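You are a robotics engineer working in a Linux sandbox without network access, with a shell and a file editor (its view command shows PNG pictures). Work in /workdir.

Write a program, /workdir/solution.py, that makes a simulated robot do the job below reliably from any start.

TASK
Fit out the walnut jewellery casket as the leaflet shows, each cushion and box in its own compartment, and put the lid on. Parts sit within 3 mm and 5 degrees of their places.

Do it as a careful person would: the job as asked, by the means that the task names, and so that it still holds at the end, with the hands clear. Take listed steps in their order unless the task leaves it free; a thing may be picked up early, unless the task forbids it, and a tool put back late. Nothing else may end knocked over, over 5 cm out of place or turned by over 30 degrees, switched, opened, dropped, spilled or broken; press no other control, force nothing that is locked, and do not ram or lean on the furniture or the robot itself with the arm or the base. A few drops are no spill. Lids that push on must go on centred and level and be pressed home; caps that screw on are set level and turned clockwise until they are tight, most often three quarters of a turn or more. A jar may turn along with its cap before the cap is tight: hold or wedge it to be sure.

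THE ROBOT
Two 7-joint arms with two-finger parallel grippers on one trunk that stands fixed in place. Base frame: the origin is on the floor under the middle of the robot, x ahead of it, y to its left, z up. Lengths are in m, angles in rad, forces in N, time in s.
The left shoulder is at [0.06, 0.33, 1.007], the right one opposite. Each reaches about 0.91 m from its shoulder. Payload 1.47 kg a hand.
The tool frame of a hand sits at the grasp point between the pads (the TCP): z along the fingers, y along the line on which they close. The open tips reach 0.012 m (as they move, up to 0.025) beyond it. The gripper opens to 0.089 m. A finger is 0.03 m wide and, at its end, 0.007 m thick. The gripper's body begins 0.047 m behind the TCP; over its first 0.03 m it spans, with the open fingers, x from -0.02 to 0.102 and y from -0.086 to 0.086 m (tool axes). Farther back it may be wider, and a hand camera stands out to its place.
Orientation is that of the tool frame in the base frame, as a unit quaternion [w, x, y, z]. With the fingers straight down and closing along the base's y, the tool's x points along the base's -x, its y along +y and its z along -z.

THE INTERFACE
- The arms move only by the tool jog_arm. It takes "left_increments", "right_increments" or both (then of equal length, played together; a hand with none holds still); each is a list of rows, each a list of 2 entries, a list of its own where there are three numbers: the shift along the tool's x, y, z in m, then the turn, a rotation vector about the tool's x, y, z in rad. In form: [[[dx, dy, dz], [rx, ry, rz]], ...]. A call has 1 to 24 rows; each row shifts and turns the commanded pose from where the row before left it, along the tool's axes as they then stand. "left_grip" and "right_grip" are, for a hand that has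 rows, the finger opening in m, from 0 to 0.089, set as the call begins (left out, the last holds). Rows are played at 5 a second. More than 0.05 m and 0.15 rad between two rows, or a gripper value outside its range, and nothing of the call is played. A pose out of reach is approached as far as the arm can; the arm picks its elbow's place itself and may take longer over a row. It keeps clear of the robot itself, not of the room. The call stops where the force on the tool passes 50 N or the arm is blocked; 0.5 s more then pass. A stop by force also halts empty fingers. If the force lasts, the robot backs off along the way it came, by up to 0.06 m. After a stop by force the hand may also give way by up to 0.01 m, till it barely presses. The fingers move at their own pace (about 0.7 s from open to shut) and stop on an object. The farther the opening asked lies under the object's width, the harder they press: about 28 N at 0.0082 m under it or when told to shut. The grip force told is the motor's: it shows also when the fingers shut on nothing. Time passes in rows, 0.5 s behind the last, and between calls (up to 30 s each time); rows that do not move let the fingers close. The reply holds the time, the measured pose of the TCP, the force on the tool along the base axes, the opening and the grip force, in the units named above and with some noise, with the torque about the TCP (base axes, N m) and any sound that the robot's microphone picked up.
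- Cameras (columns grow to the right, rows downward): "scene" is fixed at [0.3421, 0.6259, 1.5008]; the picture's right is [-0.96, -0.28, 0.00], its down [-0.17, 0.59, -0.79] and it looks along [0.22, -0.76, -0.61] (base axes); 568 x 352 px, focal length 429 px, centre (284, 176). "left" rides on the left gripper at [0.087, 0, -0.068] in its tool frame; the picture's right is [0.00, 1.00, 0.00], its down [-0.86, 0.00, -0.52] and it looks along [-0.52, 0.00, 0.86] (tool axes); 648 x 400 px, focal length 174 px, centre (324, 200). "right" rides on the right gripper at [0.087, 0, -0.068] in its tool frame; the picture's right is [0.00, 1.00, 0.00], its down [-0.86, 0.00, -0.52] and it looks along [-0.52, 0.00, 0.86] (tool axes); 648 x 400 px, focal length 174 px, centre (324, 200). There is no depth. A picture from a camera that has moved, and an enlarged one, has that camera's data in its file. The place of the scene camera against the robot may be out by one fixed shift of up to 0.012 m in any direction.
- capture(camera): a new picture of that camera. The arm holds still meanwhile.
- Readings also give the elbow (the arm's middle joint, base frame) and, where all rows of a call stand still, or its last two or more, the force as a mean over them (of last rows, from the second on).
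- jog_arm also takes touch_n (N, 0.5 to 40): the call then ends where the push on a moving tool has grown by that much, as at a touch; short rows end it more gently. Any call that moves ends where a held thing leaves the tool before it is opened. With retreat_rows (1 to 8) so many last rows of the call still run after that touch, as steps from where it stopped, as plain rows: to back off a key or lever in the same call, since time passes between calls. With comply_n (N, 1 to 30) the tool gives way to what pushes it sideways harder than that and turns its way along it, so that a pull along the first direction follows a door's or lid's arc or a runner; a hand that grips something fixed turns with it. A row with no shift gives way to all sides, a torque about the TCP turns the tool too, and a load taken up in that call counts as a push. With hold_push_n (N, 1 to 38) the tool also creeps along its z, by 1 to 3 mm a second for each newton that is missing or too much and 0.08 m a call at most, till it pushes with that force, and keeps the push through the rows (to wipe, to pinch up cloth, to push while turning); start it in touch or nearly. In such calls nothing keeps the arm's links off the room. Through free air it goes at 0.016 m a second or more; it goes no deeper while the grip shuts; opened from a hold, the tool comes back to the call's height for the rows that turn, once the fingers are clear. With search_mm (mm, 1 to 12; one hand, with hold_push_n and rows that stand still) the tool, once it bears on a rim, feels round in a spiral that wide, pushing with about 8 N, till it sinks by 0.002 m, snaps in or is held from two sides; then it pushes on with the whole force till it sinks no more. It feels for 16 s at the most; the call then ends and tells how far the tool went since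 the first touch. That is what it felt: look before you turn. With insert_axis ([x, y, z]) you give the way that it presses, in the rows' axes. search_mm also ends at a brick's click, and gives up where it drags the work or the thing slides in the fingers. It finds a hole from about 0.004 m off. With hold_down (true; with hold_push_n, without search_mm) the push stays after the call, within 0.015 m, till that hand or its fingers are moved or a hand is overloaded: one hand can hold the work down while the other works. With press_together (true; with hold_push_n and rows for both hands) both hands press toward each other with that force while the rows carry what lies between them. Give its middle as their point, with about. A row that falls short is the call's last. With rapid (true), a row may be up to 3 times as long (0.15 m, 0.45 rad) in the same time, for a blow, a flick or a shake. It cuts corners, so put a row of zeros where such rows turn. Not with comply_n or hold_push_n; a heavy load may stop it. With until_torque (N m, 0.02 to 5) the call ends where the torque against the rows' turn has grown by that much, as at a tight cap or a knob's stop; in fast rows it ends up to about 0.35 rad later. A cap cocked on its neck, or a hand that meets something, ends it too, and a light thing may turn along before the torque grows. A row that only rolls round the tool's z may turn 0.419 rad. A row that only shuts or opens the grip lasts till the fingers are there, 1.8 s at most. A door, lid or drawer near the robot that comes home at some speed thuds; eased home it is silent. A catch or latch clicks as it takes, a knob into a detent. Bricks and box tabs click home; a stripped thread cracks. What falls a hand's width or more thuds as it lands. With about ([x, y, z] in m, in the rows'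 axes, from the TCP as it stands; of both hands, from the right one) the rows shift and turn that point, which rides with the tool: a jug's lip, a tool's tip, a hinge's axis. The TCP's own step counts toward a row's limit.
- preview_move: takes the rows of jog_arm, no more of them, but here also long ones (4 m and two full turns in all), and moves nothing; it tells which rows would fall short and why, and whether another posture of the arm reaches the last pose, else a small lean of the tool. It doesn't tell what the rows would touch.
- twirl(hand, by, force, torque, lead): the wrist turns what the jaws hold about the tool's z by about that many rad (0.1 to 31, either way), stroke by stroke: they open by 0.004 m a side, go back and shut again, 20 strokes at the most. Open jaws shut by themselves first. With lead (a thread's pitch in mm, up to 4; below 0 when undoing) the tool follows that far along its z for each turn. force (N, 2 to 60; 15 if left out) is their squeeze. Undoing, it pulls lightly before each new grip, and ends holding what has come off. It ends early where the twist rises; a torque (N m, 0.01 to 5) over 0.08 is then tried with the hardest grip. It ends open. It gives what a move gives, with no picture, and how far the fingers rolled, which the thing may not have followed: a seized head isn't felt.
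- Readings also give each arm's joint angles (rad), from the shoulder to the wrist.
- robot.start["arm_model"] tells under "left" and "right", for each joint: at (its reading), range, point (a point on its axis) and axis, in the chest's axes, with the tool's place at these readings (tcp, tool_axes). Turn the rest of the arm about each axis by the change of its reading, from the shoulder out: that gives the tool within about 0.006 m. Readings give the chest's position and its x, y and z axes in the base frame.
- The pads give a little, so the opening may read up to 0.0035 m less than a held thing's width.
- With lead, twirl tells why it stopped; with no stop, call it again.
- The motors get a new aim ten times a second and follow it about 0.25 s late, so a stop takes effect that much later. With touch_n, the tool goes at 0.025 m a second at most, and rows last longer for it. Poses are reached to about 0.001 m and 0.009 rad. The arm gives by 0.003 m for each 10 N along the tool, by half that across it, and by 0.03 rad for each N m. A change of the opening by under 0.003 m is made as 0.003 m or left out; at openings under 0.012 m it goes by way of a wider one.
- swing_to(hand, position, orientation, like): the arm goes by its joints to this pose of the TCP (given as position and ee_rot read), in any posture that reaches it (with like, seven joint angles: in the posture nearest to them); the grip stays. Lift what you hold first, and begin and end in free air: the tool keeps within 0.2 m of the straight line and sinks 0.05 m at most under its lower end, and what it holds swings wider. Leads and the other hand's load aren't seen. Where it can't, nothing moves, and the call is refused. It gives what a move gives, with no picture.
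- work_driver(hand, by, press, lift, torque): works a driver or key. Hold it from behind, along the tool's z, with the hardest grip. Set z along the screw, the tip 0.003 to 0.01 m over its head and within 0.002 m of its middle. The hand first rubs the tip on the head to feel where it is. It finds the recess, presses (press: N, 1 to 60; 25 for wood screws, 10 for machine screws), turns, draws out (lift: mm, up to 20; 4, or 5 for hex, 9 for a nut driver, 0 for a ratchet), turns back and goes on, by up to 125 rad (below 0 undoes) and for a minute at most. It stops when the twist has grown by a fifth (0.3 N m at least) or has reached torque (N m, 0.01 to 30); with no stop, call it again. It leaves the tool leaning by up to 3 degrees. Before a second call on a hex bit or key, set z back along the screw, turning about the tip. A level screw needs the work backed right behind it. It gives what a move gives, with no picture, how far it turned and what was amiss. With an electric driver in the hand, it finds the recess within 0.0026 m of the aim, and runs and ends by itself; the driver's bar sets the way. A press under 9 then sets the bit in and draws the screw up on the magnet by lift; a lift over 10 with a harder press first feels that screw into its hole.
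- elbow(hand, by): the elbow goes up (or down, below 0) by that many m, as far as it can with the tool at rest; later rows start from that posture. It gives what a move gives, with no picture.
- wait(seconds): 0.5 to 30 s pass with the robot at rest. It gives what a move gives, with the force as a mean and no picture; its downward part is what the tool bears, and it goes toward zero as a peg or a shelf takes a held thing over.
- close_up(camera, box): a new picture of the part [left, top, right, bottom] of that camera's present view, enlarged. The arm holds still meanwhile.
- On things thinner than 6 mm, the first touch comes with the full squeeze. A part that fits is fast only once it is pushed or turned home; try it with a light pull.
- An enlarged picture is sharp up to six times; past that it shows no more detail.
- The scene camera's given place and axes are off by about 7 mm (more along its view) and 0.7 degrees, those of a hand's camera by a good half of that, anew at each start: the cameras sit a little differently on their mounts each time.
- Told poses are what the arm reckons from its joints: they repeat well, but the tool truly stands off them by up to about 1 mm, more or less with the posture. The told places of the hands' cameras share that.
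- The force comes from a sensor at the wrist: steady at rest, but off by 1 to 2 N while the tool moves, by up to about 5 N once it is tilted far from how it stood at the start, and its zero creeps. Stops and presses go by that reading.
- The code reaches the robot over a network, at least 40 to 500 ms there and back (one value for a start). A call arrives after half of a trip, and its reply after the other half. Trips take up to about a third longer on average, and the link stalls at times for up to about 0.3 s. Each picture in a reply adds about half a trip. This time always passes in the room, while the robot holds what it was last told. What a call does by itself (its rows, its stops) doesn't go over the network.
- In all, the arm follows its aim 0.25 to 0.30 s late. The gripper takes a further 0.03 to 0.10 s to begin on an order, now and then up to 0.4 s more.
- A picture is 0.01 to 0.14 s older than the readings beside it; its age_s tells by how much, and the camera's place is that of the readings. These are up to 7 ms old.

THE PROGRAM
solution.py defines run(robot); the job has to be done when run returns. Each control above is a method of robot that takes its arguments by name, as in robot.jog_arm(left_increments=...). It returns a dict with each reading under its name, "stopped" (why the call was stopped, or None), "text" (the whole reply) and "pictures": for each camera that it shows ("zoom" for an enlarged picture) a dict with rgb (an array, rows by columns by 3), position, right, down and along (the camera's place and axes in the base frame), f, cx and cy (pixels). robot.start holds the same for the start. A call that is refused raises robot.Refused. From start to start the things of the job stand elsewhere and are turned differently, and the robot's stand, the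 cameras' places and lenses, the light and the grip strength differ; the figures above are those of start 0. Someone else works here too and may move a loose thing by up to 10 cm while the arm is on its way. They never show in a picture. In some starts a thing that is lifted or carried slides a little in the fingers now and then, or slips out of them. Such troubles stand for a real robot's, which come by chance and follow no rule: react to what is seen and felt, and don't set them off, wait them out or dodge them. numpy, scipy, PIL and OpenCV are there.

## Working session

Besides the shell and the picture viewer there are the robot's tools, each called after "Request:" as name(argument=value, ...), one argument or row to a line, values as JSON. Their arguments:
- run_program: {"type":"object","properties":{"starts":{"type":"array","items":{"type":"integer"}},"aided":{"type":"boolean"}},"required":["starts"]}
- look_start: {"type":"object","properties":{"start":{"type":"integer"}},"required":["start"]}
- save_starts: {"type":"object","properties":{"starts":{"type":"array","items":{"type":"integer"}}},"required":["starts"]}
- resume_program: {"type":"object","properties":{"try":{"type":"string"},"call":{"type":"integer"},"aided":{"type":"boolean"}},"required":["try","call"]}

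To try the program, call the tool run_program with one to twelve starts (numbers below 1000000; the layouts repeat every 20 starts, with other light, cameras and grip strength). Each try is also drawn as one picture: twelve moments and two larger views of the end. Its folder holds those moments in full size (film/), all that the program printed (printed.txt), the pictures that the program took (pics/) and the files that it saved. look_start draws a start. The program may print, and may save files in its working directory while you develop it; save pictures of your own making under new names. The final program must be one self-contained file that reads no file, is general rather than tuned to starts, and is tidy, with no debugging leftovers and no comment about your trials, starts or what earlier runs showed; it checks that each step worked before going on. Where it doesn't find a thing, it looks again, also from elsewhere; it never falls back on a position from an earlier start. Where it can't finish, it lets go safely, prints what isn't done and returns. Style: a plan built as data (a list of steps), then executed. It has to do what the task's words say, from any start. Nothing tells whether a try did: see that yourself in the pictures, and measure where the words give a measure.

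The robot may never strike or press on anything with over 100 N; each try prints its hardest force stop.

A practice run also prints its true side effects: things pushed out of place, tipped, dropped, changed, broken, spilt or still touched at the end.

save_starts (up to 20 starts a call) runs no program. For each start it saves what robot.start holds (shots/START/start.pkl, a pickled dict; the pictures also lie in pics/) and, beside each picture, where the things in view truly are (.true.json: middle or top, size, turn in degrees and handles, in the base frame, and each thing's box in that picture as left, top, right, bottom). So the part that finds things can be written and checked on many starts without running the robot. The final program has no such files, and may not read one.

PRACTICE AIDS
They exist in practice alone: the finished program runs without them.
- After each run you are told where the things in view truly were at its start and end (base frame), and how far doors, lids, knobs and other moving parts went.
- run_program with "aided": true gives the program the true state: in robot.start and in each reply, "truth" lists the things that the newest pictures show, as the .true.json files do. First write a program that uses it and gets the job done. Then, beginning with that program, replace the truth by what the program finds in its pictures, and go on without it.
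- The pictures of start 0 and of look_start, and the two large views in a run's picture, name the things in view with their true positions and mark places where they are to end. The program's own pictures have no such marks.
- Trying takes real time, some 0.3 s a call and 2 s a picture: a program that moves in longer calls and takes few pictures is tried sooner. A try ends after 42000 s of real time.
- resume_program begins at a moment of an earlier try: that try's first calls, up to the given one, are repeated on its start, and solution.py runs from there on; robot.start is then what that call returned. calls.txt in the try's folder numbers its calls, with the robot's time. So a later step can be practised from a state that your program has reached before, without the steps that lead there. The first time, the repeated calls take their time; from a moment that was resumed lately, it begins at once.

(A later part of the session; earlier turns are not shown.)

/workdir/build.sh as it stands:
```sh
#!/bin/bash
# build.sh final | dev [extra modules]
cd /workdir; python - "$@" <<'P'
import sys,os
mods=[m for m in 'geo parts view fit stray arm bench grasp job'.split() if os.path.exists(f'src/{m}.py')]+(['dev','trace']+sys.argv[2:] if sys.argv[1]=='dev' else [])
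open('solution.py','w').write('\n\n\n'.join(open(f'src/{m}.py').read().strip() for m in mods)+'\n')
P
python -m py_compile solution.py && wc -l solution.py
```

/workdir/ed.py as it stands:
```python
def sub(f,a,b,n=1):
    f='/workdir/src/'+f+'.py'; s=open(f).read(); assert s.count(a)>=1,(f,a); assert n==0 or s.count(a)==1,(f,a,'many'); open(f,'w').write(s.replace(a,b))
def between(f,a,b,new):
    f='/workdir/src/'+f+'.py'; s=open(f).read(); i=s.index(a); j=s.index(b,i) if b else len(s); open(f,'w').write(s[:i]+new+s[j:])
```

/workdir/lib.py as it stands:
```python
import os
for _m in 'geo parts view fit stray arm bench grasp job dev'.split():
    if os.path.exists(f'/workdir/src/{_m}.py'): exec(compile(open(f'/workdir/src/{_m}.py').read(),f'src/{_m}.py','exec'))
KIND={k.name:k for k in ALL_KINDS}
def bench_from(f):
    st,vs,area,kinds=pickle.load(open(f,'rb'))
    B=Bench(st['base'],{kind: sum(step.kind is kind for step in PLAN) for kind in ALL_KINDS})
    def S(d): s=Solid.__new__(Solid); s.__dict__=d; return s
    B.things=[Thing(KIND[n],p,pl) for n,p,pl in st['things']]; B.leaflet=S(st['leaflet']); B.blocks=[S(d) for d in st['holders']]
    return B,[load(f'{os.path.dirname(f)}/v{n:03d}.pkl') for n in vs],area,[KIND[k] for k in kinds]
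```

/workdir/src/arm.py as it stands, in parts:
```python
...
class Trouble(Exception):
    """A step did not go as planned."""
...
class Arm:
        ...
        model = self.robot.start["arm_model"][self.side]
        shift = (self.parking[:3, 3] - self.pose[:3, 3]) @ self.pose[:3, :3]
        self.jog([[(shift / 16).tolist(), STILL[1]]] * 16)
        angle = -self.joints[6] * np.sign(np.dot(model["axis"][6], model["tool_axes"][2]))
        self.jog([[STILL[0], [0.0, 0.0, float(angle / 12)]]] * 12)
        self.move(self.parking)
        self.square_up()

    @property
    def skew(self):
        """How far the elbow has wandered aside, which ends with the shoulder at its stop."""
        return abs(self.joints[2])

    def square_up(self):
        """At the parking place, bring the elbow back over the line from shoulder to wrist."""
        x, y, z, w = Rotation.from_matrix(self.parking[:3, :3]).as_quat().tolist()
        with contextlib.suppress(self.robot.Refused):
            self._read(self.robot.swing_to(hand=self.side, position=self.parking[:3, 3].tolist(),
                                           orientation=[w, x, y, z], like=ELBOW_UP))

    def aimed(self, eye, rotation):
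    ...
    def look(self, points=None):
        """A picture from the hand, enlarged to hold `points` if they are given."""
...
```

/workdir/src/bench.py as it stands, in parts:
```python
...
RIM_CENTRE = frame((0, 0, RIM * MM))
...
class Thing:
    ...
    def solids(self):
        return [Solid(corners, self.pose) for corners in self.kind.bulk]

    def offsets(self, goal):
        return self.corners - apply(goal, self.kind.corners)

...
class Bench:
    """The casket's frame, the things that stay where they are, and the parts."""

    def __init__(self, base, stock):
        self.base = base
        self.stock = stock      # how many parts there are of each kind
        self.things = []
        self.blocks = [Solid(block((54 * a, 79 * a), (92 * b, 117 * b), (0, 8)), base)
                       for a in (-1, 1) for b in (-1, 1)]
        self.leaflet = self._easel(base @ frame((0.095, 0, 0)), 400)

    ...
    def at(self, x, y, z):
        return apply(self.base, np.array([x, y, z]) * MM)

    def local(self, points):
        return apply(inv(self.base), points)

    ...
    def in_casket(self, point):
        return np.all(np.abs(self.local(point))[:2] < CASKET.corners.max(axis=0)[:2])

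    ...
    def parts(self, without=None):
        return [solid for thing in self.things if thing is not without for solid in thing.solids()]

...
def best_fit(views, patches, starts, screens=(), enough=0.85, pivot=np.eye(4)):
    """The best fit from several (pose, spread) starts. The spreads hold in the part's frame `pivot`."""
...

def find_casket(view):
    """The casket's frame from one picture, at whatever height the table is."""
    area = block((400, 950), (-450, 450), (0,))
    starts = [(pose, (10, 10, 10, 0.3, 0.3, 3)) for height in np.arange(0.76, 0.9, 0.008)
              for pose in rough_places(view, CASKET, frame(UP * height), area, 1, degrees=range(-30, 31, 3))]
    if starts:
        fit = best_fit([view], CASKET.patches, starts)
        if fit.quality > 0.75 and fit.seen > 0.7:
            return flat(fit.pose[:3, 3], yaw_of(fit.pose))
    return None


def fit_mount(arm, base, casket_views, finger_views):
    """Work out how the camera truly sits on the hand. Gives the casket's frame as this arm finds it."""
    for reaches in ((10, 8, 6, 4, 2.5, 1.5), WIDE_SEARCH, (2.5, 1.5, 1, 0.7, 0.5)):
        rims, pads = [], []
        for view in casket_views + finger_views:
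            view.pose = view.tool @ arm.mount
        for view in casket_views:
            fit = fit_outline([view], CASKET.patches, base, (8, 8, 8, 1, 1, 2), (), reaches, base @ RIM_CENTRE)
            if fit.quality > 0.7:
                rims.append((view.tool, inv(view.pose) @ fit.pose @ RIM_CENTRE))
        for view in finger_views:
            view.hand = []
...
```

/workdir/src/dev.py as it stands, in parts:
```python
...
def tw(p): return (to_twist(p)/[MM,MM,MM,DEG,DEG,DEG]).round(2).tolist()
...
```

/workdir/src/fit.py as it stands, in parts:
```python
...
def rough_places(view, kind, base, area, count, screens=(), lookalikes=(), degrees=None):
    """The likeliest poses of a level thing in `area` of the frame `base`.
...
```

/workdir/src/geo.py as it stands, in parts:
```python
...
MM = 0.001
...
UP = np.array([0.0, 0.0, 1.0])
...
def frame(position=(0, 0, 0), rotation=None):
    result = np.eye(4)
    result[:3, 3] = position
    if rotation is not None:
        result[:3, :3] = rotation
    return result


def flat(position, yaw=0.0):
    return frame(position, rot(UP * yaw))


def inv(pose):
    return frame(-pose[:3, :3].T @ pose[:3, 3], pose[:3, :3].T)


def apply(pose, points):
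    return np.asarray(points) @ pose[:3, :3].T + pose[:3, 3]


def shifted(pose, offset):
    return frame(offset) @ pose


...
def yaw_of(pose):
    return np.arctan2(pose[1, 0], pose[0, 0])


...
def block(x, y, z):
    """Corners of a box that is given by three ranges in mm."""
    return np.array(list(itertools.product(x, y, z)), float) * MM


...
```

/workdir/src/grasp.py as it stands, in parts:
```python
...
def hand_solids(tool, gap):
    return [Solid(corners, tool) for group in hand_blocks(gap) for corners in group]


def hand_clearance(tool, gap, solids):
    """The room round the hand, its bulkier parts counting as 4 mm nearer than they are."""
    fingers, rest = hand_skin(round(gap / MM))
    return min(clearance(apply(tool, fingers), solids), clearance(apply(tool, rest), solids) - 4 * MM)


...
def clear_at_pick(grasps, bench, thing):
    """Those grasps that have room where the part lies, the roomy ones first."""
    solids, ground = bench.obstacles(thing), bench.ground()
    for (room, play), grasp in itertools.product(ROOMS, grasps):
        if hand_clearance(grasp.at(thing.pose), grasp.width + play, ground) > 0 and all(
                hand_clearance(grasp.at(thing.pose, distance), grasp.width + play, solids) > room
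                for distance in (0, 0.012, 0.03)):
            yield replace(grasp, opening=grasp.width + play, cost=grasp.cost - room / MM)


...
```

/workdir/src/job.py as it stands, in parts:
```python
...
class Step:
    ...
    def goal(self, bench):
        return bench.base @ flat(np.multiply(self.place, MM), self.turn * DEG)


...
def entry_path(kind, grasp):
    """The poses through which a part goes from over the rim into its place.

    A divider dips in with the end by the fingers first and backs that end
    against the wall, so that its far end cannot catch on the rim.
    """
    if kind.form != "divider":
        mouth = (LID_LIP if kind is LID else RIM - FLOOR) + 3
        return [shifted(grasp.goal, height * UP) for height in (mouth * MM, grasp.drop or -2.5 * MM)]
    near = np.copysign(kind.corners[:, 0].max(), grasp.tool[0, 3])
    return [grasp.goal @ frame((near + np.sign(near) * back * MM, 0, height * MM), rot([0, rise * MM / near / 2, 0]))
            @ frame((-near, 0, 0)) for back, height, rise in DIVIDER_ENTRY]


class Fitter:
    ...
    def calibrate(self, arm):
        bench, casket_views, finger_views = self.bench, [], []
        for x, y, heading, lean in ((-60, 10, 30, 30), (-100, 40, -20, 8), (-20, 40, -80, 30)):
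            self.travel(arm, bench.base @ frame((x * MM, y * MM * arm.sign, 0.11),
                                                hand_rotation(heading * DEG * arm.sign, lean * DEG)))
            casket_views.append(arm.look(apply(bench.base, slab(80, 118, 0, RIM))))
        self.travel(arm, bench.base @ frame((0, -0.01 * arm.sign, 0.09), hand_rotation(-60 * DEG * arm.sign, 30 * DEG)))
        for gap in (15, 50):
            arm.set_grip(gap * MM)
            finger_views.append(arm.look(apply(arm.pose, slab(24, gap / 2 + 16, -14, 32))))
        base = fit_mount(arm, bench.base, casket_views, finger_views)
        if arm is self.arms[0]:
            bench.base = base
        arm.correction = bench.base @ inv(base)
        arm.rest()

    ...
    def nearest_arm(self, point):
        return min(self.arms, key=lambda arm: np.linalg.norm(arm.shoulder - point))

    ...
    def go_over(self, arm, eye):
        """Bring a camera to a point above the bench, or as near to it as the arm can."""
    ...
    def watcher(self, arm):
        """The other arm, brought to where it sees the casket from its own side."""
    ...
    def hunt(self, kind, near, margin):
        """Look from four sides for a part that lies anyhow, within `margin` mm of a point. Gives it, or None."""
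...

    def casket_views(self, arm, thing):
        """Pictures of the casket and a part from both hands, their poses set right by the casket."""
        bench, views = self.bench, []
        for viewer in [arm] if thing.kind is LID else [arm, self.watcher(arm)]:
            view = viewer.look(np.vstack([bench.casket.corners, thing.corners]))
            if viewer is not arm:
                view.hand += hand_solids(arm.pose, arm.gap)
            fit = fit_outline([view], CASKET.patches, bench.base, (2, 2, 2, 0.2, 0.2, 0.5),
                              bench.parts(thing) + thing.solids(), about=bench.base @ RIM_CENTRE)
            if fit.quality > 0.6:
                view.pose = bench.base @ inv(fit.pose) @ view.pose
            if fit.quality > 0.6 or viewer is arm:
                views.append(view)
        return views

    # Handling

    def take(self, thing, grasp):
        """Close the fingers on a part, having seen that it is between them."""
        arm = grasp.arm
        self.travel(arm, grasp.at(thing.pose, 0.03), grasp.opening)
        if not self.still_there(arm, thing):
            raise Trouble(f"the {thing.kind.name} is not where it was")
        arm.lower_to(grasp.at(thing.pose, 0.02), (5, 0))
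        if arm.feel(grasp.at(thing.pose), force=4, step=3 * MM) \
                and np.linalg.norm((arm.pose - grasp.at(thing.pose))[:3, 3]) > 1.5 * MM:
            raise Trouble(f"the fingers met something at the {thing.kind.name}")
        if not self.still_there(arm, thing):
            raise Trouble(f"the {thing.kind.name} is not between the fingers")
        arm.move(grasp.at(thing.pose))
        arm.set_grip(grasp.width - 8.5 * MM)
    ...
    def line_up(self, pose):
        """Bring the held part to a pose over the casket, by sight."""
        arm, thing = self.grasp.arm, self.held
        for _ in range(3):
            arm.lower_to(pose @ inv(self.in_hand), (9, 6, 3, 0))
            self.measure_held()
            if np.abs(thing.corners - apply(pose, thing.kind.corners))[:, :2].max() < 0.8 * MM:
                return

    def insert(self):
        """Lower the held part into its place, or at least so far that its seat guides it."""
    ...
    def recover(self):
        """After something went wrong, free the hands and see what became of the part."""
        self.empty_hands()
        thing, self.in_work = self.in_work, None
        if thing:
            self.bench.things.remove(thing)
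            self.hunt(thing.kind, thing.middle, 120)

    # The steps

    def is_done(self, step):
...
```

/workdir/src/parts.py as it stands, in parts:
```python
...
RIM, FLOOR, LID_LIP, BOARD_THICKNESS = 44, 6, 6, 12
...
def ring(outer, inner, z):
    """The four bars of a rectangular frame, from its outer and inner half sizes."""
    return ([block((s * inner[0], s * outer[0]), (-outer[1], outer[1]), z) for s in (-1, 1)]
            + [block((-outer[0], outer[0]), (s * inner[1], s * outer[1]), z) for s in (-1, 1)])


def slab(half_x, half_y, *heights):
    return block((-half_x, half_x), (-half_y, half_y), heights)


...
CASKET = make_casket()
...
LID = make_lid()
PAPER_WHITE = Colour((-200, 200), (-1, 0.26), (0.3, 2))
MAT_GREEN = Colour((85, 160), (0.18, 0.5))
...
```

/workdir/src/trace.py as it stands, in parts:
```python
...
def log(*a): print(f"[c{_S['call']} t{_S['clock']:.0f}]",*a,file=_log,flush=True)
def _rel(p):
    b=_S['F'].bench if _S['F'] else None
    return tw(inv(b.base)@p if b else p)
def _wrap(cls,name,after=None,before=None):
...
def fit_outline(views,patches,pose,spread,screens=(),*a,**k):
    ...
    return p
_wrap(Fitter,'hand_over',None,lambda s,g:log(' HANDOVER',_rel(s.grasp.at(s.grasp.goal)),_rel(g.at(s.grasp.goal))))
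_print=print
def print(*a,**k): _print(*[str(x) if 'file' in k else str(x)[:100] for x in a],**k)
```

View /workdir/v/a.png

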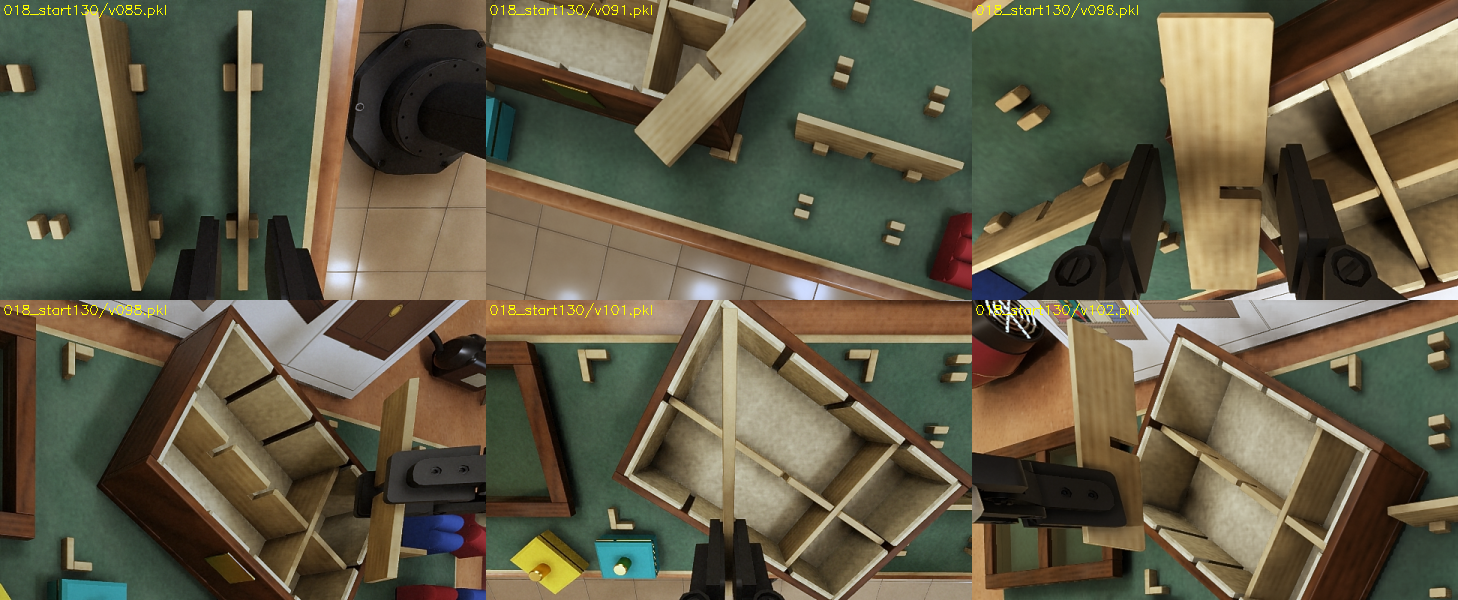

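```bash
cd /workdir && cat > /tmp/e8.py <<'P'
import sys; sys.path.insert(0,'/workdir')
from ed import *
sub('grasp','''                for distance in (0, 0.012, 0.03)):
            yield''','''                for distance in (0, 0.012, 0.03)) and hand_clearance(grasp.at(thing.pose), grasp.width, solids) > room:
            yield''')
sub('bench','''    """The casket's frame, the things that stay where they are, and the parts."""''','''    """The work board, the casket and the parts. `base` is the frame of the casket between its corner stops."""''')
sub('bench','''    @property
    def casket(self):
        return Thing(CASKET, self.base)

''','''    def move_casket(self, pose):
        change = pose @ inv(self.casket.pose)
        for thing in [self.casket] + [thing for thing in self.things if thing.placed]:
            thing.pose = change @ thing.pose

''')
sub('bench','''        self.things = []
''','''        self.casket = Thing(CASKET, base)
        self.things = []
''')
sub('bench','np.abs(self.local(point))[:2] < CASKET','np.abs(apply(inv(self.casket.pose), point))[:2] < CASKET')
between('bench','def find_casket','def fit_mount','''def find_casket(view):
    """The casket's frame from one picture, at whatever height the table is."""
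    area = block((400, 950), (-450, 450), (0,))
    starts = [(pose, (10, 10, 10, 0.3, 0.3, 3)) for height in np.arange(0.76, 0.9, 0.008)
              for pose in rough_places(view, CASKET, frame(UP * height), area, 1, degrees=range(-30, 31, 3))]
    if starts:
        fit = best_fit([view], CASKET.patches, starts)
        if fit.quality > 0.75 and fit.seen > 0.7:
            return flat(fit.pose[:3, 3], yaw_of(fit.pose))
    return None


def refind_casket(views, last, screens):
    """The casket's pose after it may have been pushed, even up onto its stops; or None."""
    area = block((-220, 220), (-260, 260), (0,))
    roughs = [last] + [pose for view, look in itertools.product(views, (CASKET, CASKET_WALLS))
                       for pose in rough_places(view, look, last, area, 2, degrees=range(-90, 90, 3))]
    fit = best_fit(views, CASKET.patches, [(shifted(pose, lift * UP), (10, 10, 5, 3, 3, 4))
                                           for pose in roughs for lift in (0, 8 * MM)], screens, 0.8, RIM_CENTRE)
    return fit.pose if fit.quality > 0.65 else None


''')
sub('parts','PAPER_WHITE =','''CASKET_WALLS = replace(CASKET, face=ring((71, 108.5), (64, 101.5), (RIM,)), colour=LID.colour)
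PAPER_WHITE =''')
sub('job','return bench.base @ flat(np.multiply','return bench.casket.pose @ flat(np.multiply')
sub('job','            bench.base = base\n','            bench.base = bench.casket.pose = base\n')
between('job','    def casket_views','    # Handling','''    def casket_views(self, arm, thing):
        """Pictures of the casket and a part from both hands, their poses set right by the casket."""
        bench, casket, views, qualities = self.bench, self.bench.casket, [], []
        for viewer in [arm] if thing.kind is LID else [arm, self.watcher(arm)]:
            view = viewer.look(np.vstack([casket.corners, thing.corners]))
            if viewer is not arm:
                view.hand += hand_solids(arm.pose, arm.gap)
            fit = fit_outline([view], CASKET.patches, casket.pose, (2, 2, 2, 0.2, 0.2, 0.5),
                              bench.parts(thing) + thing.solids(), about=casket.pose @ RIM_CENTRE)
            qualities += [fit.quality] * int(fit.seen > 0.3)
            if fit.quality > 0.6:
                view.pose = casket.pose @ inv(fit.pose) @ view.pose
            if fit.quality > 0.6 or viewer is arm:
                views.append(view)
        if max(qualities, default=1) < 0.5:
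            raise Trouble("the casket is not where it was")
        return views

    def check_casket(self):
        """Look at the casket from two places, and follow it if it has shifted."""
        bench, casket, views = self.bench, self.bench.casket, []
        arm = self.nearest_arm(casket.middle)
        for offset in ((-0.07, -0.04, 0.23), (0, 0.04, 0.23)):
            self.go_over(arm, casket.middle + offset)
            views.append(arm.look(apply(casket.pose, slab(130, 170, 0, RIM))))
        pose = refind_casket(views, casket.pose, bench.parts())
        if pose is not None and np.abs(casket.offsets(pose)).max() > 2.5 * MM:
            bench.move_casket(pose)

''')
sub('job','''            if np.abs(thing.corners - apply(pose, thing.kind.corners))[:, :2].max() < 0.8 * MM:
                return
''','''            if np.abs(thing.offsets(pose))[:, :2].max() < 0.8 * MM:
                break
        if thing.offsets(pose)[:, 2].mean() > 3 * MM:
            raise Trouble(f"something is in the way of the {thing.kind.name}")
''')
sub('job','[shifted(grasp.goal, height * UP) for height in','[grasp.goal @ frame(height * UP) for height in')
sub('job','''            self.hunt(thing.kind, thing.middle, 120)

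''','''            self.hunt(thing.kind, thing.middle, 120)
            self.check_casket()

''')
sub('trace',"_wrap(Fitter,'hand_over'","_wrap(Bench,'move_casket',None,lambda b,p:log('TROUBLE casket moved',_rel(p)))\n_wrap(Fitter,'hand_over'")
P
python /tmp/e8.py; cat > /tmp/o.py <<'P'
import sys; sys.path.insert(0,'/workdir')
from lib import *
for f in ('runs/018_start130/hunt125.pkl','runs/018_start130/hunt063.pkl','runs/015_start104/lost116.pkl'):
    B,views,_,k=bench_from(f)
    for last in (B.base,B.base@flat((.04,-.07,0),.4)):
        p=refind_casket(views[1:3],last,B.parts()); print(None if p is None else tw(inv(B.base)@p))
P
python /tmp/o.py; ./build.sh dev drops; grep -h "casket q" runs/016_*/log.txt | awk '{q=substr($6,2); s=substr($7,2); if (q<0.6 && s>0.3) print $1,$4,$6,$7}' | head
```

```text
[-13.84, -45.27, 4.3, -2.26, 0.33, -32.78]
[-13.84, -45.27, 4.3, -2.25, 0.33, -32.78]
[-0.01, 0.07, 0.03, -0.03, -0.08, -0.05]
[-0.01, 0.07, 0.03, -0.03, -0.08, -0.05]
[0.08, 0.02, 0.15, -0.1, 0.13, -0.08]
[0.08, 0.02, 0.15, -0.1, 0.13, -0.08]
2012 solution.py
```

```bash
cd /workdir && ls && wc -l src/*.py && cat build.sh
```

```text
__pycache__
base.py
build.sh
cal.pkl
ed.py
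exp.py
f_casket.py
f_casket_m.py
f_fin.py
f_parts.py
f_parts2.py
lay.py
lg.sh
lib.py
mh.py
mont.py
pics
rel.py
runs
shapefit.py
shots
solution.py
src
start0
t1.py
t10.py
t11.py
t12.py
t13.py
t14.py
t2.py
t3.py
t4.py
t5.py
t6.py
t7.py
t8.py
t9.py
v
  181 src/arm.py
  234 src/bench.py
   19 src/dev.py
   19 src/drops.py
  175 src/fit.py
   96 src/geo.py
  221 src/grasp.py
  545 src/job.py
  218 src/parts.py
  160 src/stray.py
   67 src/trace.py
   55 src/view.py
 1990 total
#!/bin/bash
# build.sh final | dev [extra modules]
cd /workdir; python - "$@" <<'P'
import sys,os
mods=[m for m in 'geo parts view fit stray arm bench grasp job'.split() if os.path.exists(f'src/{m}.py')]+(['dev','trace']+sys.argv[2:] if sys.argv[1]=='dev' else [])
open('solution.py','w').write('\n\n\n'.join(open(f'src/{m}.py').read().strip() for m in mods)+'\n')
P
python -m py_compile solution.py && wc -l solution.py
```

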